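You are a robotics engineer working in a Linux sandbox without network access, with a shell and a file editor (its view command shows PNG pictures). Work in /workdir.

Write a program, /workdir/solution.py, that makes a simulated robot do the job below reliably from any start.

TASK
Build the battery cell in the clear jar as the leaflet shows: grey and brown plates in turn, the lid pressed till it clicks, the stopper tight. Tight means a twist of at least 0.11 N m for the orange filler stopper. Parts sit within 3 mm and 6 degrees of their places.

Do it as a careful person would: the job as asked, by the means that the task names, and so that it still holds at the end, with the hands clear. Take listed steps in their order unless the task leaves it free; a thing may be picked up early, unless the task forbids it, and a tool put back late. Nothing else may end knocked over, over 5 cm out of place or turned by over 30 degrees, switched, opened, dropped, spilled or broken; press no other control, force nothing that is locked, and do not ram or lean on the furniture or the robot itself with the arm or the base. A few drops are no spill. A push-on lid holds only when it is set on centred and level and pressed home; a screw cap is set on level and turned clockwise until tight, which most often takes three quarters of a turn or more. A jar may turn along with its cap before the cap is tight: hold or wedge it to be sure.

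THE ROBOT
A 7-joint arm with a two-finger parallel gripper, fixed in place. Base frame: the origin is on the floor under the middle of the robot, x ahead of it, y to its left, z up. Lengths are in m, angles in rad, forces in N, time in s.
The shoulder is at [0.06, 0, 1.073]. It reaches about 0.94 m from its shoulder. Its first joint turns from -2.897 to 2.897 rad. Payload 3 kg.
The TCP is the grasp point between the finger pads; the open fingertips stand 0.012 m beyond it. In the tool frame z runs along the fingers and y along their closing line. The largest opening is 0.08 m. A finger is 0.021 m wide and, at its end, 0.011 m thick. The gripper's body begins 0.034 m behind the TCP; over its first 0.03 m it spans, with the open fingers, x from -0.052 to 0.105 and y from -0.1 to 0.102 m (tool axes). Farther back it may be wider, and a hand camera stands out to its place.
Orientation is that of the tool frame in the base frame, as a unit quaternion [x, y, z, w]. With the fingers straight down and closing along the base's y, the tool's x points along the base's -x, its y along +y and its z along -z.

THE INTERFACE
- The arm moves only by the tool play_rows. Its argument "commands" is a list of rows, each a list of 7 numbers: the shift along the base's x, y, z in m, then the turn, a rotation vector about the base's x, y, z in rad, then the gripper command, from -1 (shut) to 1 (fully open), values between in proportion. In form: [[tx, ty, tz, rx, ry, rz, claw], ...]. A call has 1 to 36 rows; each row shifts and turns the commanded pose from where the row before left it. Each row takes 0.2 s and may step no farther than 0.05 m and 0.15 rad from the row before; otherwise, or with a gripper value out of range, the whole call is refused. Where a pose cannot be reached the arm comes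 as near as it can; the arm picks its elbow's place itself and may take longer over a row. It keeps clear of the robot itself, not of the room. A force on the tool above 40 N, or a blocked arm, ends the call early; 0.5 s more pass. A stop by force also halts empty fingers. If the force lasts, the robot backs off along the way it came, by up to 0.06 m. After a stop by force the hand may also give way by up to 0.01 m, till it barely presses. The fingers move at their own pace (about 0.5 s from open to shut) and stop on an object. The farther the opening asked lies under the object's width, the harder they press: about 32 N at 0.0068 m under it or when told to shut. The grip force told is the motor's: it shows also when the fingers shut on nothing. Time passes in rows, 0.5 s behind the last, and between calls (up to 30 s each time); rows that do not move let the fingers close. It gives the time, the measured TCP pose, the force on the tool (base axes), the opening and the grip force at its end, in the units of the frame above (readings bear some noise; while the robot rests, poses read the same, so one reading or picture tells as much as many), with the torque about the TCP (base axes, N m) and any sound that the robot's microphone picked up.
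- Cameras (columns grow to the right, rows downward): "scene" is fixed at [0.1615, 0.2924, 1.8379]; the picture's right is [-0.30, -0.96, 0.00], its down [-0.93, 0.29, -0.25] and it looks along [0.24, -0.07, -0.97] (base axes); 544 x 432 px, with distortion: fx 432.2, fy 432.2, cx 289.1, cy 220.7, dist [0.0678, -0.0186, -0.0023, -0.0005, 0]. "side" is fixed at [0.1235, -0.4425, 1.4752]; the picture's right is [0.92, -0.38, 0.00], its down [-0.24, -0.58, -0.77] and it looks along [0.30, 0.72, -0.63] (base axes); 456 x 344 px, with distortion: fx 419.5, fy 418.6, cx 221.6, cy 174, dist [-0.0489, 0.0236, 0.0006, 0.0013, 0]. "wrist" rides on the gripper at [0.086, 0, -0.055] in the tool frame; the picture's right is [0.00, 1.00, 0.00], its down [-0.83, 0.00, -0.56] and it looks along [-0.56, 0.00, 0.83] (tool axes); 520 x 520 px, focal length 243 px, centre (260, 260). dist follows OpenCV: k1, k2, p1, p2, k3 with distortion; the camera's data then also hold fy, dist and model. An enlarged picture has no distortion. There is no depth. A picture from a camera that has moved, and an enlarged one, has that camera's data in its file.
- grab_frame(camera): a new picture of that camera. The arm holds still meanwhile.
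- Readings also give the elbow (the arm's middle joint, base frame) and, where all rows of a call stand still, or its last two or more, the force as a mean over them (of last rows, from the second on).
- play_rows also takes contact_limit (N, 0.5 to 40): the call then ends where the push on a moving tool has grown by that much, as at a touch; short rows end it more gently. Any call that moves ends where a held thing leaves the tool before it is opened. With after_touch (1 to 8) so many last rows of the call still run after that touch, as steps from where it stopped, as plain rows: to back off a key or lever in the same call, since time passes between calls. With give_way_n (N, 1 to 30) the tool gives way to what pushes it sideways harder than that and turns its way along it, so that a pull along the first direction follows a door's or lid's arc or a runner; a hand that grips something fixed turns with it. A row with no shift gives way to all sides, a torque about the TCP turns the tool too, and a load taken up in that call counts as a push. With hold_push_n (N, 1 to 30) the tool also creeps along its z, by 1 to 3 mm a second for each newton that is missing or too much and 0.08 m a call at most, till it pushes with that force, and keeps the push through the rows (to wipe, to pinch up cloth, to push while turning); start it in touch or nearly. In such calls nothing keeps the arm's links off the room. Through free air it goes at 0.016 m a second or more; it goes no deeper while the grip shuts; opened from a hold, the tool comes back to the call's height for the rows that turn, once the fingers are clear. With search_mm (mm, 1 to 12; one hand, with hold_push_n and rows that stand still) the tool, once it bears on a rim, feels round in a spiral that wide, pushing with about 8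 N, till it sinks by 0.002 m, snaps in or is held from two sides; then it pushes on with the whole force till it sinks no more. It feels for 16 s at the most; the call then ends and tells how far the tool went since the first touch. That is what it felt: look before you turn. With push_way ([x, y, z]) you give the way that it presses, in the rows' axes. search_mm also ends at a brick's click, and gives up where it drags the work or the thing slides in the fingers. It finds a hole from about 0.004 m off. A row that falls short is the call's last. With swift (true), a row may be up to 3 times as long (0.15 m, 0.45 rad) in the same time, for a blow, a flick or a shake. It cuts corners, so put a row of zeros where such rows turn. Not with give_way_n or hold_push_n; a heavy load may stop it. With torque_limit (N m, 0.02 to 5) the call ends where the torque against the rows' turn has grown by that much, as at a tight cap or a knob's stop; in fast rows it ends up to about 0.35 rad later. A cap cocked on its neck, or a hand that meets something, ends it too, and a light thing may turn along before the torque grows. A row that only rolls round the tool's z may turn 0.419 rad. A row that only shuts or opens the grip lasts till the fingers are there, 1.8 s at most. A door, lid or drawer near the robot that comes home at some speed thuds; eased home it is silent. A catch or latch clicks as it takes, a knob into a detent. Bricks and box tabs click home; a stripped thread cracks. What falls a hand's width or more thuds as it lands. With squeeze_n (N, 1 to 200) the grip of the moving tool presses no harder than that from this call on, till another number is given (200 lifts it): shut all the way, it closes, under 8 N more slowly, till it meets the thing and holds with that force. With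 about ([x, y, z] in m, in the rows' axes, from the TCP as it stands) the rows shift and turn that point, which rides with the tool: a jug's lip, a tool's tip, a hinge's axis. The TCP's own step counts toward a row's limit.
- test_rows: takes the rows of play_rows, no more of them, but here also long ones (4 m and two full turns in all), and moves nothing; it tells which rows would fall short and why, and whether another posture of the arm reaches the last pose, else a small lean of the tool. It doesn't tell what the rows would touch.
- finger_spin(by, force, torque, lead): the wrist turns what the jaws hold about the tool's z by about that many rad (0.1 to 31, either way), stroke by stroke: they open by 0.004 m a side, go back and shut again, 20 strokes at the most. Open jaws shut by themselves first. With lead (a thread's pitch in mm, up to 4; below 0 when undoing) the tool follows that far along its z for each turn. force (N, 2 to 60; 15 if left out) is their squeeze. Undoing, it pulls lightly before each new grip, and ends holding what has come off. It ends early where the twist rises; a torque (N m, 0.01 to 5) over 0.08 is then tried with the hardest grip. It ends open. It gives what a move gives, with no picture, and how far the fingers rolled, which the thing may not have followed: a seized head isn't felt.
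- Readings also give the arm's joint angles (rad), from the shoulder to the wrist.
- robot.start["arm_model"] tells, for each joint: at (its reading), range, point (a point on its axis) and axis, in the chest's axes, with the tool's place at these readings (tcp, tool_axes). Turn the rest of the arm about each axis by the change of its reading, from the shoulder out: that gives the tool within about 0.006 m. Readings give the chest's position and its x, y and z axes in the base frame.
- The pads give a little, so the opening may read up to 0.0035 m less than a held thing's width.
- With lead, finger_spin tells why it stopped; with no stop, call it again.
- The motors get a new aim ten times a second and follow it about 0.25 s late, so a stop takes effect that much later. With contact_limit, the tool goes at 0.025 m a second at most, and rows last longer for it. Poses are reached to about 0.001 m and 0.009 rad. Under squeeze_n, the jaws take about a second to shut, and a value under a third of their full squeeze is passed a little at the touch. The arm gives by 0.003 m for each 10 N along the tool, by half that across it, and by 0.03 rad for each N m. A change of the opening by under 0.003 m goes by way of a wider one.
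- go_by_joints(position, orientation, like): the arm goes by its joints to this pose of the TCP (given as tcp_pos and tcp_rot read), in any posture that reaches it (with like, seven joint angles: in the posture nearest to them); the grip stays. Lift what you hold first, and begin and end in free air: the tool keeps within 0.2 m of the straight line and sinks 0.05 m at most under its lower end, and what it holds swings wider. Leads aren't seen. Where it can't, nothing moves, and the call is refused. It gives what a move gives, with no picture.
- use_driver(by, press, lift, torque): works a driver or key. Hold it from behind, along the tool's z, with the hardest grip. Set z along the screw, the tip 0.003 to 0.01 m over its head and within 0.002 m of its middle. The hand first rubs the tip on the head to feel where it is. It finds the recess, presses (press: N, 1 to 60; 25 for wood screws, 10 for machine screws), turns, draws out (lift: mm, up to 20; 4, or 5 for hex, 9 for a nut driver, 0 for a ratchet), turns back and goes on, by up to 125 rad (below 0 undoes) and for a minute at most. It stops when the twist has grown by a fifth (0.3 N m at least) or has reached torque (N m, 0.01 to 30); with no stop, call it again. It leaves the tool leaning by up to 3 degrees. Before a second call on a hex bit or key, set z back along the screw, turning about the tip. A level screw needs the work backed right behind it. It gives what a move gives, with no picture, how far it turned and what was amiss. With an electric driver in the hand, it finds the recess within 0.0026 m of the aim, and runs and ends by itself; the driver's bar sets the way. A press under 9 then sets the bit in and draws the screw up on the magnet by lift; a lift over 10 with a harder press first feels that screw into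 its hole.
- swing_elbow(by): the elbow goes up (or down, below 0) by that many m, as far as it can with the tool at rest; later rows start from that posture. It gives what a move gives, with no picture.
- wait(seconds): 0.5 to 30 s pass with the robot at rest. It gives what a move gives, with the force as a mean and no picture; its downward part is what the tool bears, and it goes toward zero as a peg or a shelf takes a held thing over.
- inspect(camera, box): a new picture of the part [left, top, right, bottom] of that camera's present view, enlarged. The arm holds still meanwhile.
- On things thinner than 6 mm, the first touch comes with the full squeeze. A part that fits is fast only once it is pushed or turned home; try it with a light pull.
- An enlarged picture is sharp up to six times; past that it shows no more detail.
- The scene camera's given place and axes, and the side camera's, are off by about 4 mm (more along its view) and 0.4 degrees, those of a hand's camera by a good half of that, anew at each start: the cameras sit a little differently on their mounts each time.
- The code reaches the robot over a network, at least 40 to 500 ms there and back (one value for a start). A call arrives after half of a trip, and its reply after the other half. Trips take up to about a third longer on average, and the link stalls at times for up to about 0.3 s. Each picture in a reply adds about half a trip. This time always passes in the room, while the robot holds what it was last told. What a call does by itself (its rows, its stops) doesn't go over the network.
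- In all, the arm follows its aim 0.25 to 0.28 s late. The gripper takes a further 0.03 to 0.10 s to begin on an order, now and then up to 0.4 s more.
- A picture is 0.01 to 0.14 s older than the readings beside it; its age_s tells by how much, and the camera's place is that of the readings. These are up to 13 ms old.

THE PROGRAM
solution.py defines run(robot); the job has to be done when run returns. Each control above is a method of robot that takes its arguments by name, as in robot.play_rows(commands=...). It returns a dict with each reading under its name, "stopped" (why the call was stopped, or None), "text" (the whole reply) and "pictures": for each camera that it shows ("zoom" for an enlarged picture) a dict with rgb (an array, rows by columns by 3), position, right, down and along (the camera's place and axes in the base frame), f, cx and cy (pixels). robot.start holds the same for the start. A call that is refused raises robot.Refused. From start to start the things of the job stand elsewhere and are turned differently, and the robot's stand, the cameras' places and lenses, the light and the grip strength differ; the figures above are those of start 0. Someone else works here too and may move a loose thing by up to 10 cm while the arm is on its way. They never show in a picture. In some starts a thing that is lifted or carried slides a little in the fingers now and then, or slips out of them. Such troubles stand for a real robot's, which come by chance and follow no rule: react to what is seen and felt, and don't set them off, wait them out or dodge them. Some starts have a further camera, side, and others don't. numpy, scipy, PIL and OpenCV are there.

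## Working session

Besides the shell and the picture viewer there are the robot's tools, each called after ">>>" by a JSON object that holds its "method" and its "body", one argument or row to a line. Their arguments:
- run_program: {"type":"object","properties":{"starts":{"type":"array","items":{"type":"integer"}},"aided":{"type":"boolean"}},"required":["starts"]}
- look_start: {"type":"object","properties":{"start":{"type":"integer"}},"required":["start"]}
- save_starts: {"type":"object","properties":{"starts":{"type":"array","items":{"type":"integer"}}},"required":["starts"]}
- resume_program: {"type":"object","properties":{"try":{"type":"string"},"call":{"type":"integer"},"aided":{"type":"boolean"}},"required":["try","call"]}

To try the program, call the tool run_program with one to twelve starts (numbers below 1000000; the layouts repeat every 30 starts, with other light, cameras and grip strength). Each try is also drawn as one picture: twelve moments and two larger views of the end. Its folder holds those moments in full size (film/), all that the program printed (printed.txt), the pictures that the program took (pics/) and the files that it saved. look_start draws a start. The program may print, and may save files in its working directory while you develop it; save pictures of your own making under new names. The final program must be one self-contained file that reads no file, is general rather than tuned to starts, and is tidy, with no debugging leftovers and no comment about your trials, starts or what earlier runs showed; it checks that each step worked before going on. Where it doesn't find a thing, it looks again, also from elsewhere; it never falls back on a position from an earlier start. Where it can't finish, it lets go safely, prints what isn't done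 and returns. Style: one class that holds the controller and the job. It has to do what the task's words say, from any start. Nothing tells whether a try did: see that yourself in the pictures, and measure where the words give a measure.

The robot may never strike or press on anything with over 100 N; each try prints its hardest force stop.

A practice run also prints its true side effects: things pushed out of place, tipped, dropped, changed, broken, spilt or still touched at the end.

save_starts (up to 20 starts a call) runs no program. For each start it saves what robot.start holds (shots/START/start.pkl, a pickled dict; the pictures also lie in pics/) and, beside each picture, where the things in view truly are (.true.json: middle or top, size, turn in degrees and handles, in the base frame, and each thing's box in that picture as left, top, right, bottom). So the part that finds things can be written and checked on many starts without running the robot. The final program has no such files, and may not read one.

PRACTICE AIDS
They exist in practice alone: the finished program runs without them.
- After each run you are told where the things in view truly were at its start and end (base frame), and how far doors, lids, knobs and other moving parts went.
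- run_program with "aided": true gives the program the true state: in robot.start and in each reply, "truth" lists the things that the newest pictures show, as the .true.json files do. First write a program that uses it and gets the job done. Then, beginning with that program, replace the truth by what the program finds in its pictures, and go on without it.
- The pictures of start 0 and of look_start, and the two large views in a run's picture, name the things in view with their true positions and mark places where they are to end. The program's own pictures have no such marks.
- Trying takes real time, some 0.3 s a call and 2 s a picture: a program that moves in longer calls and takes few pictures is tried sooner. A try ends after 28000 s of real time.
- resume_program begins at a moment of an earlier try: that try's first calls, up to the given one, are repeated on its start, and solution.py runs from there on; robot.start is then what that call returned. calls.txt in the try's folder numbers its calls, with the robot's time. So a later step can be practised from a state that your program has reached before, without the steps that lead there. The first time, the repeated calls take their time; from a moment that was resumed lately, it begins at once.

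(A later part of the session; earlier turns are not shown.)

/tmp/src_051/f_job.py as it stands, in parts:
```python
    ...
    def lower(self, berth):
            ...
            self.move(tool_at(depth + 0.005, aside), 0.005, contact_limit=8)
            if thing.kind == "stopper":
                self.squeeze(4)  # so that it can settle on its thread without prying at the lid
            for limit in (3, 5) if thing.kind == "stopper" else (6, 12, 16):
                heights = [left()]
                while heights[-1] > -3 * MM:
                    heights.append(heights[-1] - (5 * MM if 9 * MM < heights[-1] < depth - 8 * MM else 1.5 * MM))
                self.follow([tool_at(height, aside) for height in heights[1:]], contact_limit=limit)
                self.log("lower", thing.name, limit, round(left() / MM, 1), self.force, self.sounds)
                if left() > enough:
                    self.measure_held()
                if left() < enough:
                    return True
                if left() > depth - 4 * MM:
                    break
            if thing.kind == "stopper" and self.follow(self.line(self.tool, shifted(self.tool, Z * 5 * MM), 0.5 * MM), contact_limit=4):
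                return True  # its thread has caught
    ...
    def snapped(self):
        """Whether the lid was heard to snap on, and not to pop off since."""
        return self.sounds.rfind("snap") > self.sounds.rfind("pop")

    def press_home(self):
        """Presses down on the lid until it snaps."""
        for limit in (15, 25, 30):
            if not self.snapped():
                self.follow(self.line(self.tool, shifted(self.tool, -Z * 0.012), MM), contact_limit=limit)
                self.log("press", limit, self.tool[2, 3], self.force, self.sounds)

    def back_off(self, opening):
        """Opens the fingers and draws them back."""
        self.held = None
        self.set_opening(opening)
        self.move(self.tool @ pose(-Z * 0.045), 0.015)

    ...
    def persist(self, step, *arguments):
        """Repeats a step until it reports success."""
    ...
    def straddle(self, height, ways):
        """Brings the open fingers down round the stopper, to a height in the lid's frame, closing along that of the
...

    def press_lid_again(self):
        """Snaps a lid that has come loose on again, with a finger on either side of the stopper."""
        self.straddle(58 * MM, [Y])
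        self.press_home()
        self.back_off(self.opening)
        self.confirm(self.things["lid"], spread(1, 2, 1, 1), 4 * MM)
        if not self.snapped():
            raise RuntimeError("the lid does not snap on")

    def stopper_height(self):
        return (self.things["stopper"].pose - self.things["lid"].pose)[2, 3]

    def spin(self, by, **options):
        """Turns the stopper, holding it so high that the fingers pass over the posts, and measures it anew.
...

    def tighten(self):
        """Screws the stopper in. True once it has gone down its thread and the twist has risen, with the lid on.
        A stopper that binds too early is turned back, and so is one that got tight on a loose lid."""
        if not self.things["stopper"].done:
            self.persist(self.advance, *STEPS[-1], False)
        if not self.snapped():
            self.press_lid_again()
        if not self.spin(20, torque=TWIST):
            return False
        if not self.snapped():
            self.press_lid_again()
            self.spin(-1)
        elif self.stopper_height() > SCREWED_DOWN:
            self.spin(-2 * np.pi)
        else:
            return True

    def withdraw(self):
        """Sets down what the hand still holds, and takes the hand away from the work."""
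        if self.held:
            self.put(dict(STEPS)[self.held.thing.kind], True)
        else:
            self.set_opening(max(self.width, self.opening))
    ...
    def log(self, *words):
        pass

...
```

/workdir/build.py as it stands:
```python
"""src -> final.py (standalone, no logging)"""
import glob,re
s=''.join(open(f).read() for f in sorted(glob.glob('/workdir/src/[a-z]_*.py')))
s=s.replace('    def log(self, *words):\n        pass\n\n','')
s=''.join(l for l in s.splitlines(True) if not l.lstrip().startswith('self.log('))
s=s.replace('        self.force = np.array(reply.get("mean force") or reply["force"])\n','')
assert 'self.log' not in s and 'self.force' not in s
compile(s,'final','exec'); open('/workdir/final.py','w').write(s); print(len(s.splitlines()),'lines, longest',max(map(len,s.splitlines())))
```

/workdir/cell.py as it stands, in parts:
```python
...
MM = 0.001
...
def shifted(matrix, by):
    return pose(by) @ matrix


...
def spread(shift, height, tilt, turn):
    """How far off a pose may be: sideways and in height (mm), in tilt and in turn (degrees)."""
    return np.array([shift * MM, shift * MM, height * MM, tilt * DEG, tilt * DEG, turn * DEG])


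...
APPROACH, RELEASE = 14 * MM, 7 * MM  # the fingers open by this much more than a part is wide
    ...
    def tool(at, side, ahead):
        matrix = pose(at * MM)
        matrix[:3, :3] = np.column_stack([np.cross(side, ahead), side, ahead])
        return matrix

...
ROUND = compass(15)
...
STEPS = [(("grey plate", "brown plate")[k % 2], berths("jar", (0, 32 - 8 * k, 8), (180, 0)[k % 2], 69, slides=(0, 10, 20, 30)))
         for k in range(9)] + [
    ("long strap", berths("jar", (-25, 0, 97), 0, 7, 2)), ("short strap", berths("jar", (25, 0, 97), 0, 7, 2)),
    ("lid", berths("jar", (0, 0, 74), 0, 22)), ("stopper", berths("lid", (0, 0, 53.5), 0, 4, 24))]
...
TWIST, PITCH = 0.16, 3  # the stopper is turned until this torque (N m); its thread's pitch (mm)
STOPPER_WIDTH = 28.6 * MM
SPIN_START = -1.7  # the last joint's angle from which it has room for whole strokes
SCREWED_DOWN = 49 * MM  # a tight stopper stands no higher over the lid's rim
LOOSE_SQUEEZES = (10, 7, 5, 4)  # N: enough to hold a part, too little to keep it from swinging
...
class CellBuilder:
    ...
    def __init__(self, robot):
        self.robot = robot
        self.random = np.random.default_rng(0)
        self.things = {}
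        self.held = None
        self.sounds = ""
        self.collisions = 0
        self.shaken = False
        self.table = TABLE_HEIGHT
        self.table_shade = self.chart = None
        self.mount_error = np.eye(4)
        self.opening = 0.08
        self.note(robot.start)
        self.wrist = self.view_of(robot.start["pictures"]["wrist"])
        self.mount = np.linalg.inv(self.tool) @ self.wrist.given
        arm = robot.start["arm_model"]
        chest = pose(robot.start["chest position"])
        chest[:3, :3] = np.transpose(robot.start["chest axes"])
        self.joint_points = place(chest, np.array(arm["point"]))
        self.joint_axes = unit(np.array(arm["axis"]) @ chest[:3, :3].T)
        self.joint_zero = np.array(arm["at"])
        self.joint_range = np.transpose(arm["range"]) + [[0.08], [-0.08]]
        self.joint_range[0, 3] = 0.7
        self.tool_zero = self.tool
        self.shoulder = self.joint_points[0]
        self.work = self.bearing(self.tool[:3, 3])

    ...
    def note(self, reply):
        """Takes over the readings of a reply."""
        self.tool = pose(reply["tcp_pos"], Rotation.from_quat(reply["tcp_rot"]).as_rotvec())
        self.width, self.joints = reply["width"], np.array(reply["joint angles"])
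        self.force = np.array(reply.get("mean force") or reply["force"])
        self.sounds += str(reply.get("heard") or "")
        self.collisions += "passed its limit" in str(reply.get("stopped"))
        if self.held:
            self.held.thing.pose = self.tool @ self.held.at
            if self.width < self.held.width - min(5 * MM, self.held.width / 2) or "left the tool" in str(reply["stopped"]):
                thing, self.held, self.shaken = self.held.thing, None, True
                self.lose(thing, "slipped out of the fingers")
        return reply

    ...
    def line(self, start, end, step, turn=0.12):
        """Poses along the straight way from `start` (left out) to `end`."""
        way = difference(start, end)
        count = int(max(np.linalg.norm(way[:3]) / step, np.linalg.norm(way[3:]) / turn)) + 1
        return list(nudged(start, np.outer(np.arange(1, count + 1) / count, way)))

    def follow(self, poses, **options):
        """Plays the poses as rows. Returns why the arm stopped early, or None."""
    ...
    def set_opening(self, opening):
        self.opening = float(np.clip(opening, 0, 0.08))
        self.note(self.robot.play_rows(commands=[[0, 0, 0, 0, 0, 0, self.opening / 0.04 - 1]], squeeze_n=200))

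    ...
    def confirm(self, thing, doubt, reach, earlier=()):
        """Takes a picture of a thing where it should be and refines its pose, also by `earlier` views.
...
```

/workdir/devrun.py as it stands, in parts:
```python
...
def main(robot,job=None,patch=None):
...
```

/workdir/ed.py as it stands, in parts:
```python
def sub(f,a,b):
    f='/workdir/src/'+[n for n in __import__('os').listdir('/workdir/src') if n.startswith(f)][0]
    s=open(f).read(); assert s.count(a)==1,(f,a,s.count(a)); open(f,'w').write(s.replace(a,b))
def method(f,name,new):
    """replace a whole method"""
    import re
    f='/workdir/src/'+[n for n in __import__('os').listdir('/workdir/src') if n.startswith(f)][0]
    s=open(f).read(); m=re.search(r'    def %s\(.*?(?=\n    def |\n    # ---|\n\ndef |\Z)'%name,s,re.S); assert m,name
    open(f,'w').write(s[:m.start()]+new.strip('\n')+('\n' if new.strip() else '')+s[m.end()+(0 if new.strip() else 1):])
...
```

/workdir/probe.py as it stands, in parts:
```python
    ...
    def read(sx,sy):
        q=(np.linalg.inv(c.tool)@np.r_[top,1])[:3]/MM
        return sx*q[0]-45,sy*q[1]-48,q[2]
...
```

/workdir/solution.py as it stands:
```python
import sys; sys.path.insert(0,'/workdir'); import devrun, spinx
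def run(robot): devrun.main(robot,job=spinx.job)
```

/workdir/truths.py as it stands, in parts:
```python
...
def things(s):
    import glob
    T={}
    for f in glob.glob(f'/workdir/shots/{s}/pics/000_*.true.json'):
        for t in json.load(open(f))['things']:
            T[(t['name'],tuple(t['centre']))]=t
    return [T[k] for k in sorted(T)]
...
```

>>> {"method": "run_program", "body": {
  "starts": [258,247,248,251]
}}

```text
start 258: the program ran to its end; ended at 1743 s after 821 calls; force stops 0; side effects: none; picture: runs/054_start258/film.png
truly, at the start (base frame, m): grey negative plate middle [0.078, 0.729, 0.794], turned -36.0 degrees; grey negative plate middle [0.101, 0.761, 0.794], turned -36.0 degrees; grey negative plate middle [0.125, 0.793, 0.794], turned -36.0 degrees; grey negative plate middle [0.148, 0.826, 0.794], turned -36.0 degrees; grey negative plate middle [0.172, 0.858, 0.794], turned -36.0 degrees; long post strap middle [0.156, 0.516, 0.758], turned 39.0 degrees; brown positive plate middle [0.419, 0.395, 0.794], turned -38.0 degrees; brown positive plate middle [0.444, 0.427, 0.794], turned -38.0 degrees; brown positive plate middle [0.469, 0.458, 0.794], turned -38.0 degrees; brown positive plate middle [0.494, 0.49, 0.794], turned -38.0 degrees; short post strap middle [0.355, 0.343, 0.758], turned 159.0 degrees; black cell lid middle [0.286, 0.747, 0.767], turned 62.0 degrees; orange filler stopper middle [0.549, 0.582, 0.754], turned 34.0 degrees; brown plate board middle [0.456, 0.442, 0.753], turned -38.0 degrees
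truly, at the end (base frame, m): grey negative plate middle [0.278, 0.631, 0.808], turned -45.0 degrees; grey negative plate middle [0.266, 0.62, 0.808], turned -45.0 degrees; grey negative plate middle [0.255, 0.608, 0.808], turned -45.0 degrees; grey negative plate middle [0.244, 0.597, 0.808], turned -45.0 degrees; grey negative plate middle [0.232, 0.586, 0.808], turned -45.0 degrees; long post strap middle [0.238, 0.626, 0.867], turned 135.0 degrees; brown positive plate middle [0.272, 0.625, 0.808], turned -45.0 degrees; brown positive plate middle [0.261, 0.614, 0.808], turned -45.0 degrees; brown positive plate middle [0.249, 0.603, 0.808], turned -45.0 degrees; brown positive plate middle [0.238, 0.592, 0.808], turned -45.0 degrees; short post strap middle [0.273, 0.591, 0.867], turned 134.0 degrees; black cell lid middle [0.255, 0.608, 0.853], turned -45.0 degrees; orange filler stopper middle [0.255, 0.608, 0.887], turned 83.0 degrees; clear cell jar middle [0.255, 0.608, 0.792], turned -45.0 degrees

start 247: the program ran to its end; ended at 1645 s after 809 calls; force stops 0; side effects: none; picture: runs/054_start247/film.png
truly, at the start (base frame, m): grey negative plate middle [0.039, 0.645, 0.794], turned -23.0 degrees; grey negative plate middle [0.055, 0.682, 0.794], turned -23.0 degrees; grey negative plate middle [0.07, 0.719, 0.794], turned -23.0 degrees; grey negative plate middle [0.086, 0.755, 0.794], turned -23.0 degrees; grey negative plate middle [0.102, 0.792, 0.794], turned -23.0 degrees; long post strap middle [-0.095, 0.785, 0.758], turned 147.0 degrees; brown positive plate middle [0.285, 0.373, 0.794], turned -43.0 degrees; brown positive plate middle [0.313, 0.403, 0.794], turned -43.0 degrees; brown positive plate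 middle [0.34, 0.432, 0.794], turned -43.0 degrees; brown positive plate middle [0.368, 0.461, 0.794], turned -43.0 degrees; short post strap middle [0.567, 0.573, 0.758], turned 98.0 degrees; black cell lid middle [0.268, 0.813, 0.767], turned 16.0 degrees; orange filler stopper middle [0.464, 0.638, 0.754], turned -10.0 degrees; brown plate board middle [0.327, 0.417, 0.753], turned -43.0 degrees; clear cell jar middle [0.219, 0.643, 0.792], turned -45.0 degrees; vent rest middle [0.378, 0.689, 0.748], turned -45.0 degrees
truly, at the end (base frame, m): grey negative plate middle [0.242, 0.667, 0.808], turned -45.0 degrees; grey negative plate middle [0.23, 0.655, 0.808], turned -45.0 degrees; grey negative plate middle [0.219, 0.644, 0.808], turned -45.0 degrees; grey negative plate middle [0.208, 0.632, 0.808], turned -45.0 degrees; grey negative plate middle [0.197, 0.621, 0.808], turned -45.0 degrees; long post strap middle [0.202, 0.661, 0.867], turned 134.0 degrees; brown positive plate middle [0.236, 0.661, 0.808], turned -45.0 degrees; brown positive plate middle [0.225, 0.649, 0.808], turned -45.0 degrees; brown positive plate middle [0.213, 0.638, 0.808], turned -45.0 degrees; brown positive plate middle [0.202, 0.627, 0.808], turned -45.0 degrees; short post strap middle [0.236, 0.626, 0.867], turned 135.0 degrees; black cell lid middle [0.219, 0.644, 0.854], turned -45.0 degrees; orange filler stopper middle [0.219, 0.644, 0.887], turned 32.0 degrees; brown plate board middle [0.327, 0.417, 0.753], turned -43.0 degrees; clear cell jar middle [0.219, 0.644, 0.792], turned -45.0 degrees

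start 248: the program ran to its end; ended at 1598 s after 858 calls; force stops 0; side effects: none; picture: runs/054_start248/film.png
truly, at the start (base frame, m): grey negative plate middle [0.026, 0.557, 0.794], turned -50.0 degrees; grey negative plate middle [0.057, 0.583, 0.794], turned -50.0 degrees; grey negative plate middle [0.088, 0.609, 0.794], turned -50.0 degrees; grey negative plate middle [0.118, 0.634, 0.794], turned -50.0 degrees; grey negative plate middle [0.149, 0.66, 0.794], turned -50.0 degrees; long post strap middle [0.117, 0.451, 0.758], turned -44.0 degrees; brown positive plate middle [0.385, 0.222, 0.794], turned -20.0 degrees; brown positive plate middle [0.399, 0.259, 0.794], turned -20.0 degrees; brown positive plate middle [0.413, 0.297, 0.794], turned -20.0 degrees; brown positive plate middle [0.427, 0.334, 0.794], turned -20.0 degrees; short post strap middle [0.58, 0.222, 0.758], turned 172.0 degrees; black cell lid middle [0.321, 0.629, 0.767], turned -40.0 degrees; orange filler stopper middle [0.589, 0.36, 0.754], turned -45.0 degrees; brown plate board middle [0.406, 0.278, 0.753], turned -20.0 degrees
truly, at the end (base frame, m): grey negative plate middle [0.313, 0.454, 0.808], turned -45.0 degrees; grey negative plate middle [0.301, 0.442, 0.808], turned -45.0 degrees; grey negative plate middle [0.29, 0.431, 0.808], turned -45.0 degrees; grey negative plate middle [0.279, 0.42, 0.808], turned -45.0 degrees; grey negative plate middle [0.267, 0.408, 0.808], turned -45.0 degrees; long post strap middle [0.272, 0.449, 0.867], turned -45.0 degrees; brown positive plate middle [0.307, 0.448, 0.808], turned -45.0 degrees; brown positive plate middle [0.295, 0.437, 0.808], turned -45.0 degrees; brown positive plate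 middle [0.284, 0.426, 0.808], turned -45.0 degrees; brown positive plate middle [0.273, 0.414, 0.808], turned -45.0 degrees; short post strap middle [0.308, 0.414, 0.867], turned -45.0 degrees; black cell lid middle [0.29, 0.431, 0.854], turned -45.0 degrees; orange filler stopper middle [0.29, 0.431, 0.887], turned 14.0 degrees; clear cell jar middle [0.29, 0.431, 0.792], turned -45.0 degrees; brown plate board middle [0.406, 0.278, 0.753], turned -20.0 degrees

start 251: the program ran to its end; ended at 1861 s after 859 calls; force stops 0; side effects: none; picture: runs/054_start251/film.png
truly, at the start (base frame, m): grey negative plate middle [0.452, -0.489, 0.794], turned -175.0 degrees; grey negative plate middle [0.455, -0.529, 0.794], turned -175.0 degrees; grey negative plate middle [0.459, -0.569, 0.794], turned -175.0 degrees; grey negative plate middle [0.462, -0.609, 0.794], turned -175.0 degrees; grey negative plate middle [0.465, -0.649, 0.794], turned -175.0 degrees; long post strap middle [0.217, -0.344, 0.758], turned -129.0 degrees; brown positive plate middle [0.042, -0.357, 0.794], turned 168.0 degrees; brown positive plate middle [0.034, -0.396, 0.794], turned 168.0 degrees; brown positive plate middle [0.026, -0.435, 0.794], turned 168.0 degrees; brown positive plate middle [0.018, -0.475, 0.794], turned 168.0 degrees; short post strap middle [-0.187, -0.478, 0.758], turned -112.0 degrees; black cell lid middle [0.325, -0.57, 0.767], turned 1.0 degrees; orange filler stopper middle [0.2, -0.601, 0.754], turned 92.0 degrees; clear cell jar middle [0.2, -0.46, 0.792], turned 180.0 degrees; brown plate board middle [0.03, -0.416, 0.753], turned 168.0 degrees; vent rest middle [0.12, -0.605, 0.748], turned 180.0 degrees
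truly, at the end (base frame, m): grey negative plate middle [0.199, -0.491, 0.808], turned -180.0 degrees; grey negative plate middle [0.199, -0.475, 0.808], turned -180.0 degrees; grey negative plate middle [0.2, -0.459, 0.808], turned -180.0 degrees; grey negative plate middle [0.199, -0.443, 0.808], turned -180.0 degrees; grey negative plate middle [0.199, -0.427, 0.808], turned -180.0 degrees; long post strap middle [0.224, -0.46, 0.867], turned 0.0 degrees; brown positive plate middle [0.199, -0.484, 0.808], turned -180.0 degrees; brown positive plate middle [0.199, -0.468, 0.808], turned -180.0 degrees; brown positive plate middle [0.199, -0.451, 0.808], turned -180.0 degrees; brown positive plate middle [0.199, -0.436, 0.808], turned -180.0 degrees; short post strap middle [0.174, -0.46, 0.867], turned 0.0 degrees; black cell lid middle [0.2, -0.459, 0.854], turned -180.0 degrees; orange filler stopper middle [0.2, -0.459, 0.887], turned 14.0 degrees; clear cell jar middle [0.199, -0.46, 0.792], turned -180.0 degrees; brown plate board middle [0.03, -0.416, 0.753], turned 168.0 degrees; vent rest middle [0.12, -0.605, 0.748], turned 180.0 degrees
```

```bash
cd /workdir; cp final_051.py solution.py; for d in runs/054_*; do echo "== $d"; grep -h " X \|HEARD\|Error" $d/log.txt | grep -v "X stroke" | sed 's/^\[[0-9]*|//; s/\] X//; s/it has come off its thread and/OFF/; s/it has turned as much as was a/asked/' | cut -c1-70 | tr '\n' ';'; echo; done; grep -h "X stroke" runs/054_start247/log.txt | cut -c1-130 | head -14; grep -h "X stroke" runs/054_*/log.txt | wc -l
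```

```text
== runs/054_start247
386] HEARD snap;475 fspin 3 52.6 48.8 9.006 None snap;564 fspin 4 52.4 48.2 9.006 None snap;713 final 47.0 47.1 True snap;731 lift 0.0 False snap snap -0.2;879 fspin 3 51.7 48.2 9.006 None snap;998 fspin 2.0 51.9 48.3 9.006 None snap;1153 final 47.5 47.4 True snap;1170 lift 0.0 False snap snap -0.2;1317 fspin 3 52.4 48.3 9.006 None snap;1402 fspin 4 52.1 47.9 9.006 None snap;1578 final 47.2 46.9 True snap;1590] HEARD pop;1593 lift 2.9 False snappop snappop 1.2;1593 popped 1.1;1608] HEARD snap;1612 repressed -0.2;
== runs/054_start248
404] HEARD snap;497 fspin 3 53.5 49.0 9.006 None snap;588 fspin 4 52.3 47.7 9.006 None snap;739 final 47.7 47.2 True snap;756 lift 0.1 False snap snap -0.2;858 fspin 3 51.9 51.3 1.239 OFF snap;927 fspin 2.0 51.9 47.8 9.006 None snap;1083 final 47.8 47.5 True snap;1096] HEARD pop;1099 lift 3.6 False snappop snappop 0.8;1099 popped 0.9;1108] HEARD snap;1110 repressed 1.3;1135] HEARD pop;1138 popped 1.2;1153] HEARD snap;1156 repressed -0.3;1278 fspin 3 52.0 47.7 9.006 None popsnap;1384 fspin 4 52.1 47.3 9.006 None popsnap;1531 final 47.7 47.9 True popsnap;1545] HEARD pop;1548 lift 4.0 False snappop snappop 0.9;1548 popped 0.9;1562] HEARD snap;1564 repressed 0.1;
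== runs/054_start251
433] HEARD snap;530 fspin 3 52.8 48.8 9.006 None snap;626 fspin 4 52.1 48.2 9.006 None snap;795 final 47.5 47.0 True snap;811] HEARD pop;813 lift 3.4 False snappop snappop 1.1;813 popped 0.9;829] HEARD snap;832 repressed 0.1;989 fspin 3 51.8 47.9 9.006 None popsnap;1085 fspin 2.0 51.9 47.1 9.006 None popsnap;1280 final 47.1 47.2 True popsnap;1296] HEARD pop;1299 lift 1.2 True snappop snappop 1.3;1299 popped 1.3;1314] HEARD snap;1317 repressed -0.0;1476 fspin 3 52.2 47.8 9.006 None popsnap;1602 fspin 4 52.1 47.7 9.006 None popsnap;1806 final 47.0 47.6 True popsnap;1825 lift 0.1 True popsnap popsnap -0.2;
== runs/054_start258
504] HEARD snap;578 fspin 3 53.5 51.2 3.84 OFF snap;632 fspin 4 52.6 48.8 6.981 OFF snap;797 final 47.6 47.7 True snap;815 lift 0.0 False snap snap -0.1;974 fspin 3 51.9 48.5 9.006 None snap;1068 fspin 2.0 52.3 47.5 9.006 None snap;1267 final 47.7 47.6 True snap;1285 lift 0.0 False snap snap -0.0;1452 fspin 3 51.6 47.9 9.006 None snap;1547 fspin 4 51.9 47.2 9.006 None snap;1695 final 47.7 47.6 True snap;1709 lift 0.0 False snap snap -0.1;
[85|495] X stroke -4 -3.7 1.6 [-2.5  1.9  3.2] 0.02 None 50.2 snap
[86|520] X stroke -4 -3.7 1.9 [-0.1 -1.4  2.8] 0.03 None 52.4 snap
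[88|580] X stroke -4 -3.7 1.9 [-0.6 -1.9  3.7] 0.0 None 49.8 snap
[89|608] X stroke -4 -3.7 2.1 [-1.8 -1.4  2.5] -0.01 None 52.1 snap
[90|625] X stroke 4 3.7 -1.9 [0.1 0.  2.1] 0.0 None 49.8 snap
[91|647] X stroke 4 3.7 -1.8 [-3.3 -1.4  2.9] 0.02 None 47.9 snap
[92|672] X stroke 4 2.1 -1.4 [-0.9  1.5  1. ] -0.08 stopped in row 10: the torque grew by the amount asked; the commanded  47.1 sn
[93|690] X stroke 4 0.0 -0.4 [-2.4  0.3  0.1] 0.0 stopped in row 2: the torque grew by the amount asked; the commanded p 47.0 snap
[98|787] X stroke -4 -3.7 1.5 [1.3 0.6 1.8] -0.01 None 49.5 snap
[99|812] X stroke -4 -3.7 2.0 [0.3 1.5 3.7] 0.02 None 51.7 snap
[100|836] X stroke -1.2 -1.1 0.7 [-0.1 -0.9  3.7] 0.0 None 51.7 snap
[102|898] X stroke -4 -3.7 1.7 [-1.9  0.4  2.7] -0.02 None 49.6 snap
[103|926] X stroke -4 -3.7 1.9 [-2.1 -0.5  3.7] 0.02 None 51.8 snap
[104|951] X stroke -1.0 -0.9 0.1 [-0.4  1.9  3.8] 0.0 None 51.9 snap
125
```

```bash
cd /workdir
cat > /tmp/e.py <<'E'
from ed import *
import re
sub('c','        self.sounds = ""\n','        self.snapped = False\n')
sub('c','''        self.sounds += str(reply.get("heard") or "")
''','''        heard = str(reply.get("heard"))
        self.snapped = heard.rfind("snap") > heard.rfind("pop") or (self.snapped and "pop" not in heard)
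''')
method('f','snapped','')
f='/workdir/src/f_job.py'; s=open(f).read(); s=s.replace('self.snapped()','self.snapped').replace('self.sounds','self.snapped'); open(f,'w').write(s)
method('f','press_lid_again','''
    def lid_on(self):
        """Whether the lid is still on: it has neither been heard to pop nor seen to rise."""
        lid = self.things["lid"]
        before = lid.pose
        self.confirm(lid, spread(1, 2, 1, 1), 4 * MM)
        self.snapped = self.snapped and (lid.pose - before)[2, 3] < 0.8 * MM
        return self.snapped

    def press_lid_again(self):
        """Snaps a lid that has come loose on again, with a finger on either side of the stopper.
        If no snap is heard, it is tried with a light pull at the stopper."""
        self.straddle(58 * MM, [Y])
        self.press_home()
        self.back_off(self.opening)
        if not self.snapped:
            self.straddle(self.stopper_height() + 28.5 * MM, ROUND)
            self.set_opening(0)
            start, self.snapped = self.tool, True
            self.follow(self.line(start, shifted(start, Z * 3 * MM), 0.5 * MM), contact_limit=8)
            self.log("pull", (self.tool - start)[2, 3], self.snapped)
            self.snapped = self.snapped and (self.tool - start)[2, 3] < 0.7 * MM
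            self.back_off(STOPPER_WIDTH + APPROACH)
        self.confirm(self.things["lid"], spread(1, 2, 1, 1), 4 * MM)
        if not self.snapped:
            raise RuntimeError("the lid does not snap on")
''')
method('f','tighten','''
    def tighten(self):
        """Screws the stopper in. True once it has gone down its thread and the twist has risen, with the lid on.
        A stopper that binds too early is turned back, and so is one that got tight on a loose lid."""
        if not self.things["stopper"].done:
            self.persist(self.advance, *STEPS[-1], False)
        for _ in range(2):
            if not self.lid_on():
                self.press_lid_again()
            turns = (self.stopper_height() - SCREWED_DOWN) / (PITCH * MM)
            if turns > 0.3:
                self.spin(2 * np.pi * turns + 1, force=3)  # a light grip can't pry the lid off
        if not self.snapped or not self.spin(20, torque=TWIST):
            return False
        if not self.lid_on():
            self.press_lid_again()
            self.spin(-1)
        elif self.stopper_height() > SCREWED_DOWN + 1.7 * MM:
            self.spin(-2 * np.pi)
        else:
            return True
''')
sub('b',"SCREWED_DOWN = 49 * MM  # a tight stopper stands no higher over the lid's rim","SCREWED_DOWN = 47.3 * MM  # a tight stopper stands so high over the lid's rim")
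E
python3 - < /tmp/e.py; grep -n "snapped" src/*.py | cut -c1-150; sed -n '/def lower/,/def back_off/p' src/f_job.py | tail -16; python3 build.py
cat > lidx.py <<'E'
"""natural job, with deliberately unheard sounds round the lid to exercise the recovery"""
import numpy as np, os
def patch(D,cell):
    k=int(os.getcwd().split('start')[-1])%4
    class P(D):
        deaf=False; once=False
        def note(s,r):
            if s.deaf and r.get('heard'): s.log('INJECT unheard',r['heard']); r=dict(r,heard=None)
            return super().note(r)
        def pry(s):
            for _ in range(5):
                s.straddle(s.stopper_height()+28.5*cell.MM,cell.ROUND); s.set_opening(0); z=s.tool[2,3]
                s.follow(s.line(s.tool,cell.shifted(s.tool,cell.Z*4*cell.MM),.5*cell.MM),contact_limit=12); up=s.tool[2,3]-z>.001
                s.back_off(cell.STOPPER_WIDTH+cell.APPROACH)
                if up: return
        def tighten(s):
            if not s.once:
                s.once=True; s.log('INJECT mode',k)
                if k==1: s.snapped=False                      # pop heard, self-snap unheard
                if k==2: s.deaf=True; s.pry(); s.deaf=False   # pop unheard
                if k==3: s.pry()                              # pop heard
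            return super().tighten()
    return P
E
cat > solution.py <<'E'
import sys; sys.path.insert(0,'/workdir'); import devrun, lidx
def run(robot): devrun.main(robot,patch=lidx.patch)
E
```

```text
src/c_init.py:11:        self.snapped = False
src/c_init.py:65:        self.snapped = heard.rfind("snap") > heard.rfind("pop") or (self.snapped and "pop" not in heard)
src/f_job.py:287:                self.log("lower", thing.name, limit, round(left() / MM, 1), self.force, self.snapped)
src/f_job.py:302:            if not self.snapped:
src/f_job.py:304:                self.log("press", limit, self.tool[2, 3], self.force, self.snapped)
src/f_job.py:331:            return self.snapped
src/f_job.py:411:        self.snapped = self.snapped and (lid.pose - before)[2, 3] < 0.8 * MM
src/f_job.py:412:        return self.snapped
src/f_job.py:420:        if not self.snapped:
src/f_job.py:423:            start, self.snapped = self.tool, True
src/f_job.py:425:            self.log("pull", (self.tool - start)[2, 3], self.snapped)
src/f_job.py:426:            self.snapped = self.snapped and (self.tool - start)[2, 3] < 0.7 * MM
src/f_job.py:429:        if not self.snapped:
src/f_job.py:460:        if not self.snapped or not self.spin(20, torque=TWIST):
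src/f_job.py:494:                if not self.snapped and self.hemmed_in(self.things["stopper"]):
                    return True
                if left() > depth - 4 * MM:
                    break
            if thing.kind == "stopper" and self.follow(self.line(self.tool, shifted(self.tool, Z * 5 * MM), 0.5 * MM), contact_limit=4):
                return True  # its thread has caught
            self.move(shifted(self.tool, Z * (depth + 0.02 - left())), 0.008)
        return False

    def press_home(self):
        """Presses down on the lid until it snaps."""
        for limit in (15, 25, 30):
            if not self.snapped:
                self.follow(self.line(self.tool, shifted(self.tool, -Z * 0.012), MM), contact_limit=limit)
                self.log("press", limit, self.tool[2, 3], self.force, self.snapped)

    def back_off(self, opening):
1667 lines, longest 138
```

>>> {"method": "run_program", "body": {
  "starts": [288,277,278,287,281,274,285,260]
}}

```text
start 288: the program ran to its end; ended at 597 s after 297 calls; force stops 0; side effects: none; picture: runs/055_start288/film.png
truly, at the start (base frame, m): grey negative plate middle [0.078, 0.729, 0.794], turned -36.0 degrees; grey negative plate middle [0.101, 0.761, 0.794], turned -36.0 degrees; grey negative plate middle [0.125, 0.794, 0.794], turned -36.0 degrees; grey negative plate middle [0.148, 0.826, 0.794], turned -36.0 degrees; grey negative plate middle [0.172, 0.858, 0.794], turned -36.0 degrees; long post strap middle [0.156, 0.516, 0.758], turned 39.0 degrees; brown positive plate middle [0.419, 0.395, 0.794], turned -38.0 degrees; brown positive plate middle [0.444, 0.427, 0.794], turned -38.0 degrees; brown positive plate middle [0.469, 0.458, 0.794], turned -38.0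 degrees; brown positive plate middle [0.493, 0.49, 0.794], turned -38.0 degrees; short post strap middle [0.355, 0.343, 0.758], turned 159.0 degrees; black cell lid middle [0.286, 0.747, 0.767], turned 62.0 degrees; orange filler stopper middle [0.549, 0.582, 0.754], turned 34.0 degrees; clear cell jar middle [0.255, 0.608, 0.792], turned -45.0 degrees; grey plate board middle [0.125, 0.794, 0.753], turned -36.0 degrees
truly, at the end (base frame, m): grey negative plate middle [0.277, 0.63, 0.808], turned -45.0 degrees; grey negative plate middle [0.266, 0.619, 0.808], turned -45.0 degrees; grey negative plate middle [0.255, 0.607, 0.808], turned -45.0 degrees; grey negative plate middle [0.243, 0.595, 0.808], turned -45.0 degrees; grey negative plate middle [0.232, 0.584, 0.808], turned -45.0 degrees; long post strap middle [0.237, 0.625, 0.867], turned 135.0 degrees; brown positive plate middle [0.272, 0.625, 0.808], turned -45.0 degrees; brown positive plate middle [0.261, 0.613, 0.808], turned -45.0 degrees; brown positive plate middle [0.249, 0.602, 0.808], turned -45.0 degrees; brown positive plate middle [0.238, 0.59, 0.808], turned -45.0 degrees; short post strap middle [0.272, 0.589, 0.867], turned 135.0 degrees; black cell lid middle [0.255, 0.607, 0.854], turned -45.0 degrees; orange filler stopper middle [0.255, 0.607, 0.887], turned 85.0 degrees; clear cell jar middle [0.255, 0.607, 0.792], turned -45.0 degrees

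start 277: the program ran to its end; ended at 653 s after 379 calls; force stops 4, the hardest at 42 N; side effects: none; picture: runs/055_start277/film.png
truly, at the start (base frame, m): grey negative plate middle [0.039, 0.645, 0.794], turned -23.0 degrees; grey negative plate middle [0.055, 0.682, 0.794], turned -23.0 degrees; grey negative plate middle [0.07, 0.719, 0.794], turned -23.0 degrees; grey negative plate middle [0.086, 0.755, 0.794], turned -23.0 degrees; grey negative plate middle [0.102, 0.792, 0.794], turned -23.0 degrees; long post strap middle [-0.095, 0.785, 0.758], turned 147.0 degrees; brown positive plate middle [0.285, 0.373, 0.794], turned -43.0 degrees; brown positive plate middle [0.313, 0.403, 0.794], turned -43.0 degrees; brown positive plate middle [0.34, 0.432, 0.794], turned -43.0 degrees; brown positive plate middle [0.368, 0.461, 0.794], turned -43.0 degrees; short post strap middle [0.567, 0.573, 0.758], turned 98.0 degrees; black cell lid middle [0.268, 0.813, 0.767], turned 16.0 degrees; orange filler stopper middle [0.464, 0.638, 0.754], turned -10.0 degrees; grey plate board middle [0.07, 0.719, 0.753], turned -23.0 degrees
truly, at the end (base frame, m): grey negative plate middle [0.242, 0.666, 0.808], turned -45.0 degrees; grey negative plate middle [0.231, 0.655, 0.808], turned -45.0 degrees; grey negative plate middle [0.219, 0.644, 0.808], turned -45.0 degrees; grey negative plate middle [0.208, 0.632, 0.808], turned -45.0 degrees; grey negative plate middle [0.197, 0.621, 0.808], turned -45.0 degrees; long post strap middle [0.201, 0.661, 0.867], turned 135.0 degrees; brown positive plate middle [0.236, 0.662, 0.808], turned -45.0 degrees; brown positive plate middle [0.225, 0.65, 0.808], turned -45.0 degrees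; brown positive plate middle [0.213, 0.639, 0.808], turned -45.0 degrees; brown positive plate middle [0.202, 0.627, 0.808], turned -45.0 degrees; short post strap middle [0.236, 0.627, 0.867], turned 135.0 degrees; black cell lid middle [0.219, 0.644, 0.854], turned -45.0 degrees; orange filler stopper middle [0.219, 0.644, 0.893], turned 57.0 degrees; brown plate board middle [0.327, 0.417, 0.753], turned -43.0 degrees; clear cell jar middle [0.219, 0.644, 0.792], turned -45.0 degrees

start 278: the program ran to its end; ended at 1023 s after 489 calls; force stops 0; side effects: none; picture: runs/055_start278/film.png
truly, at the start (base frame, m): grey negative plate middle [0.026, 0.557, 0.794], turned -50.0 degrees; grey negative plate middle [0.057, 0.583, 0.794], turned -50.0 degrees; grey negative plate middle [0.088, 0.609, 0.794], turned -50.0 degrees; grey negative plate middle [0.118, 0.634, 0.794], turned -50.0 degrees; grey negative plate middle [0.149, 0.66, 0.794], turned -50.0 degrees; long post strap middle [0.117, 0.451, 0.758], turned -44.0 degrees; brown positive plate middle [0.385, 0.222, 0.794], turned -20.0 degrees; brown positive plate middle [0.399, 0.259, 0.794], turned -20.0 degrees; brown positive plate middle [0.413, 0.297, 0.794], turned -20.0 degrees; brown positive plate middle [0.427, 0.334, 0.794], turned -20.0 degrees; short post strap middle [0.58, 0.222, 0.758], turned 172.0 degrees; black cell lid middle [0.321, 0.629, 0.767], turned -40.0 degrees; orange filler stopper middle [0.589, 0.36, 0.754], turned -45.0 degrees; brown plate board middle [0.406, 0.278, 0.753], turned -20.0 degrees; clear cell jar middle [0.29, 0.431, 0.792], turned -45.0 degrees
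truly, at the end (base frame, m): grey negative plate middle [0.312, 0.454, 0.808], turned -45.0 degrees; grey negative plate middle [0.301, 0.442, 0.808], turned -45.0 degrees; grey negative plate middle [0.29, 0.431, 0.808], turned -45.0 degrees; grey negative plate middle [0.267, 0.409, 0.808], turned -45.0 degrees; grey negative plate middle [0.278, 0.42, 0.808], turned -45.0 degrees; long post strap middle [0.272, 0.448, 0.867], turned -45.0 degrees; brown positive plate middle [0.307, 0.448, 0.808], turned -45.0 degrees; brown positive plate middle [0.295, 0.437, 0.808], turned -45.0 degrees; brown positive plate middle [0.284, 0.426, 0.808], turned -45.0 degrees; brown positive plate middle [0.273, 0.414, 0.808], turned -45.0 degrees; short post strap middle [0.308, 0.413, 0.867], turned 135.0 degrees; black cell lid middle [0.289, 0.43, 0.854], turned -45.0 degrees; orange filler stopper middle [0.289, 0.43, 0.887], turned -40.0 degrees; clear cell jar middle [0.29, 0.431, 0.792], turned -45.0 degrees; brown plate board middle [0.406, 0.278, 0.753], turned -20.0 degrees

start 287: the program ran to its end; ended at 583 s after 299 calls; force stops 0; side effects: none; picture: runs/055_start287/film.png
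truly, at the start (base frame, m): grey negative plate middle [-0.012, 0.526, 0.794], turned -37.0 degrees; grey negative plate middle [0.012, 0.558, 0.794], turned -37.0 degrees; grey negative plate middle [0.036, 0.59, 0.794], turned -37.0 degrees; grey negative plate middle [0.06, 0.622, 0.794], turned -37.0 degrees; grey negative plate middle [0.084, 0.654, 0.794], turned -37.0 degrees; long post strap middle [0.257, 0.805, 0.758], turned -142.0 degrees; brown positive plate middle [0.314, 0.264, 0.794], turned -77.0 degrees; brown positive plate middle [0.353, 0.272, 0.794], turned -77.0 degrees; brown positive plate middle [0.392, 0.281, 0.794], turned -77.0 degrees; brown positive plate middle [0.431, 0.29, 0.794], turned -77.0 degrees; short post strap middle [0.528, 0.205, 0.758], turned 146.0 degrees; black cell lid middle [0.239, 0.659, 0.767], turned -82.0 degrees; orange filler stopper middle [0.52, 0.331, 0.754], turned -42.0 degrees; grey plate board middle [0.036, 0.59, 0.753], turned -37.0 degrees; clear cell jar middle [0.219, 0.502, 0.792], turned -45.0 degrees
truly, at the end (base frame, m): grey negative plate middle [0.241, 0.525, 0.808], turned -45.0 degrees; grey negative plate middle [0.23, 0.513, 0.808], turned -45.0 degrees; grey negative plate middle [0.219, 0.502, 0.808], turned -45.0 degrees; grey negative plate middle [0.207, 0.491, 0.808], turned -45.0 degrees; grey negative plate middle [0.197, 0.479, 0.808], turned -45.0 degrees; long post strap middle [0.201, 0.52, 0.867], turned -45.0 degrees; brown positive plate middle [0.236, 0.519, 0.808], turned -45.0 degrees; brown positive plate middle [0.224, 0.507, 0.808], turned -45.0 degrees; brown positive plate middle [0.213, 0.496, 0.808], turned -45.0 degrees; brown positive plate middle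 [0.202, 0.485, 0.808], turned -45.0 degrees; short post strap middle [0.236, 0.485, 0.867], turned 135.0 degrees; black cell lid middle [0.219, 0.502, 0.854], turned -45.0 degrees; orange filler stopper middle [0.219, 0.502, 0.887], turned -17.0 degrees; clear cell jar middle [0.219, 0.502, 0.792], turned -45.0 degrees; brown plate board middle [0.372, 0.277, 0.753], turned -77.0 degrees

start 281: the program ran to its end; ended at 1027 s after 625 calls; force stops 0; side effects: none; picture: runs/055_start281/film.png
truly, at the start (base frame, m): grey negative plate middle [0.452, -0.489, 0.794], turned -175.0 degrees; grey negative plate middle [0.455, -0.529, 0.794], turned -175.0 degrees; grey negative plate middle [0.459, -0.569, 0.794], turned -175.0 degrees; grey negative plate middle [0.462, -0.609, 0.794], turned -175.0 degrees; grey negative plate middle [0.465, -0.649, 0.794], turned -175.0 degrees; long post strap middle [0.217, -0.344, 0.758], turned -129.0 degrees; brown positive plate middle [0.042, -0.357, 0.794], turned 168.0 degrees; brown positive plate middle [0.034, -0.396, 0.794], turned 168.0 degrees; brown positive plate middle [0.026, -0.435, 0.794], turned 168.0 degrees; brown positive plate middle [0.018, -0.475, 0.794], turned 168.0 degrees; short post strap middle [-0.187, -0.478, 0.758], turned -112.0 degrees; black cell lid middle [0.325, -0.57, 0.767], turned 1.0 degrees; orange filler stopper middle [0.2, -0.601, 0.754], turned 92.0 degrees; clear cell jar middle [0.2, -0.46, 0.792], turned 180.0 degrees; brown plate board middle [0.03, -0.416, 0.753], turned 168.0 degrees; grey plate board middle [0.459, -0.569, 0.753], turned -175.0 degrees
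truly, at the end (base frame, m): grey negative plate middle [0.2, -0.493, 0.808], turned 180.0 degrees; grey negative plate middle [0.2, -0.477, 0.808], turned 180.0 degrees; grey negative plate middle [0.2, -0.461, 0.808], turned 180.0 degrees; grey negative plate middle [0.2, -0.445, 0.808], turned -180.0 degrees; grey negative plate middle [0.2, -0.429, 0.808], turned -180.0 degrees; long post strap middle [0.225, -0.461, 0.867], turned 0.0 degrees; brown positive plate middle [0.2, -0.485, 0.808], turned 180.0 degrees; brown positive plate middle [0.2, -0.469, 0.808], turned 180.0 degrees; brown positive plate middle [0.2, -0.453, 0.808], turned 180.0 degrees; brown positive plate middle [0.2, -0.437, 0.808], turned -180.0 degrees; short post strap middle [0.175, -0.461, 0.867], turned -1.0 degrees; black cell lid middle [0.2, -0.46, 0.853], turned -180.0 degrees; orange filler stopper middle [0.2, -0.46, 0.893], turned 0.0 degrees; clear cell jar middle [0.2, -0.461, 0.792], turned 180.0 degrees; brown plate board middle [0.03, -0.416, 0.753], turned 168.0 degrees; vent rest middle [0.12, -0.605, 0.748], turned 180.0 degrees

start 274: the program ran to its end; ended at 598 s after 283 calls; force stops 0; side effects: none; picture: runs/055_start274/film.png
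truly, at the start (base frame, m): grey negative plate middle [0.44, 0.471, 0.794], turned -91.0 degrees; grey negative plate middle [0.48, 0.47, 0.794], turned -91.0 degrees; grey negative plate middle [0.52, 0.469, 0.794], turned -91.0 degrees; grey negative plate middle [0.559, 0.468, 0.794], turned -91.0 degrees; grey negative plate middle [0.599, 0.467, 0.794], turned -91.0 degrees; long post strap middle [0.71, 0.469, 0.758], turned 74.0 degrees; brown positive plate middle [0.521, -0.019, 0.794], turned -88.0 degrees; brown positive plate middle [0.561, -0.018, 0.794], turned -88.0 degrees; brown positive plate middle [0.601, -0.016, 0.794], turned -88.0 degrees; brown positive plate middle [0.641, -0.015, 0.794], turned -88.0 degrees; short post strap middle [0.367, 0.091, 0.758], turned 15.0 degrees; black cell lid middle [0.702, 0.282, 0.767], turned -127.0 degrees; orange filler stopper middle [0.461, 0.155, 0.754], turned 65.0 degrees; clear cell jar middle [0.51, 0.25, 0.792], turned -90.0 degrees; grey plate board middle [0.52, 0.469, 0.753], turned -91.0 degrees
truly, at the end (base frame, m): grey negative plate middle [0.542, 0.249, 0.808], turned -90.0 degrees; grey negative plate middle [0.525, 0.25, 0.808], turned -90.0 degrees; grey negative plate middle [0.51, 0.25, 0.808], turned -90.0 degrees; grey negative plate middle [0.494, 0.25, 0.808], turned -90.0 degrees; grey negative plate middle [0.477, 0.249, 0.808], turned -90.0 degrees; long post strap middle [0.51, 0.274, 0.867], turned 89.0 degrees; brown positive plate middle [0.534, 0.25, 0.808], turned -90.0 degrees; brown positive plate middle [0.518, 0.25, 0.808], turned -90.0 degrees; brown positive plate middle [0.502, 0.25, 0.808], turned -90.0 degrees; brown positive plate middle [0.486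, 0.25, 0.808], turned -90.0 degrees; short post strap middle [0.509, 0.225, 0.867], turned 90.0 degrees; black cell lid middle [0.509, 0.25, 0.853], turned -90.0 degrees; orange filler stopper middle [0.509, 0.25, 0.887], turned 13.0 degrees; clear cell jar middle [0.51, 0.25, 0.792], turned -90.0 degrees

start 285: the program ran to its end; ended at 859 s after 411 calls; force stops 2, the hardest at 42 N; side effects: none; picture: runs/055_start285/film.png
truly, at the start (base frame, m): grey negative plate middle [0.142, 0.73, 0.794], turned -53.0 degrees; grey negative plate middle [0.174, 0.753, 0.794], turned -53.0 degrees; grey negative plate middle [0.206, 0.777, 0.794], turned -53.0 degrees; grey negative plate middle [0.239, 0.801, 0.794], turned -53.0 degrees; grey negative plate middle [0.271, 0.825, 0.794], turned -53.0 degrees; long post strap middle [0.103, 0.6, 0.758], turned 49.0 degrees; brown positive plate middle [0.378, 0.33, 0.794], turned -21.0 degrees; brown positive plate middle [0.392, 0.368, 0.794], turned -21.0 degrees; brown positive plate middle [0.406, 0.405, 0.794], turned -21.0 degrees; brown positive plate middle [0.421, 0.442, 0.794], turned -21.0 degrees; short post strap middle [0.588, 0.388, 0.758], turned -97.0 degrees; black cell lid middle [0.384, 0.734, 0.767], turned 139.0 degrees; orange filler stopper middle [0.228, 0.513, 0.754], turned 42.0 degrees; clear cell jar middle [0.29, 0.573, 0.792], turned -45.0 degrees; brown plate board middle [0.399, 0.386, 0.753], turned -21.0 degrees; vent rest middle [0.449, 0.619, 0.748], turned -45.0 degrees
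truly, at the end (base frame, m): grey negative plate middle [0.313, 0.595, 0.808], turned -45.0 degrees; grey negative plate middle [0.302, 0.584, 0.808], turned -45.0 degrees; grey negative plate middle [0.291, 0.573, 0.808], turned -45.0 degrees; grey negative plate middle [0.279, 0.561, 0.808], turned -45.0 degrees; grey negative plate middle [0.268, 0.55, 0.808], turned -45.0 degrees; long post strap middle [0.273, 0.59, 0.867], turned -45.0 degrees; brown positive plate middle [0.308, 0.589, 0.808], turned -45.0 degrees; brown positive plate middle [0.296, 0.578, 0.808], turned -45.0 degrees; brown positive plate middle [0.285, 0.567, 0.808], turned -45.0 degrees; brown positive plate middle [0.274, 0.556, 0.808], turned -45.0 degrees; short post strap middle [0.308, 0.555, 0.867], turned -46.0 degrees; black cell lid middle [0.29, 0.573, 0.854], turned -46.0 degrees; orange filler stopper middle [0.29, 0.573, 0.887], turned 78.0 degrees; clear cell jar middle [0.29, 0.573, 0.792], turned -45.0 degrees; brown plate board middle [0.399, 0.386, 0.753], turned -21.0 degrees

start 260: the program ran to its end; ended at 534 s after 265 calls; force stops 0; side effects: none; picture: runs/055_start260/film.png
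truly, at the start (base frame, m): grey negative plate middle [0.411, 0.525, 0.794], turned -105.0 degrees; grey negative plate middle [0.45, 0.514, 0.794], turned -105.0 degrees; grey negative plate middle [0.488, 0.504, 0.794], turned -105.0 degrees; grey negative plate middle [0.527, 0.493, 0.794], turned -105.0 degrees; grey negative plate middle [0.566, 0.482, 0.794], turned -105.0 degrees; long post strap middle [0.684, 0.511, 0.758], turned -149.0 degrees; brown positive plate middle [0.401, 0.046, 0.794], turned -121.0 degrees; brown positive plate middle [0.435, 0.026, 0.794], turned -121.0 degrees; brown positive plate middle [0.47, 0.006, 0.794], turned -121.0 degrees; brown positive plate middle [0.504, -0.015, 0.794], turned -121.0 degrees; short post strap middle [0.731, 0.095, 0.758], turned -84.0 degrees; black cell lid middle [0.698, 0.314, 0.767], turned 15.0 degrees; orange filler stopper middle [0.678, 0.425, 0.754], turned 96.0 degrees; clear cell jar middle [0.51, 0.25, 0.792], turned -90.0 degrees; grey plate board middle [0.488, 0.504, 0.753], turned -105.0 degrees; brown plate board middle [0.453, 0.016, 0.753], turned -121.0 degrees
truly, at the end (base frame, m): grey negative plate middle [0.543, 0.25, 0.808], turned -90.0 degrees; grey negative plate middle [0.526, 0.25, 0.808], turned -90.0 degrees; grey negative plate middle [0.51, 0.25, 0.808], turned -90.0 degrees; grey negative plate middle [0.494, 0.25, 0.808], turned -90.0 degrees; grey negative plate middle [0.478, 0.251, 0.808], turned -90.0 degrees; long post strap middle [0.511, 0.275, 0.867], turned -91.0 degrees; brown positive plate middle [0.534, 0.25, 0.808], turned -90.0 degrees; brown positive plate middle [0.518, 0.25, 0.808], turned -90.0 degrees; brown positive plate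 middle [0.502, 0.25, 0.808], turned -90.0 degrees; brown positive plate middle [0.486, 0.25, 0.808], turned -90.0 degrees; short post strap middle [0.511, 0.225, 0.867], turned -90.0 degrees; black cell lid middle [0.51, 0.25, 0.854], turned -91.0 degrees; orange filler stopper middle [0.51, 0.25, 0.887], turned 111.0 degrees; clear cell jar middle [0.51, 0.25, 0.792], turned -90.0 degrees; brown plate board middle [0.453, 0.016, 0.753], turned -121.0 degrees
```

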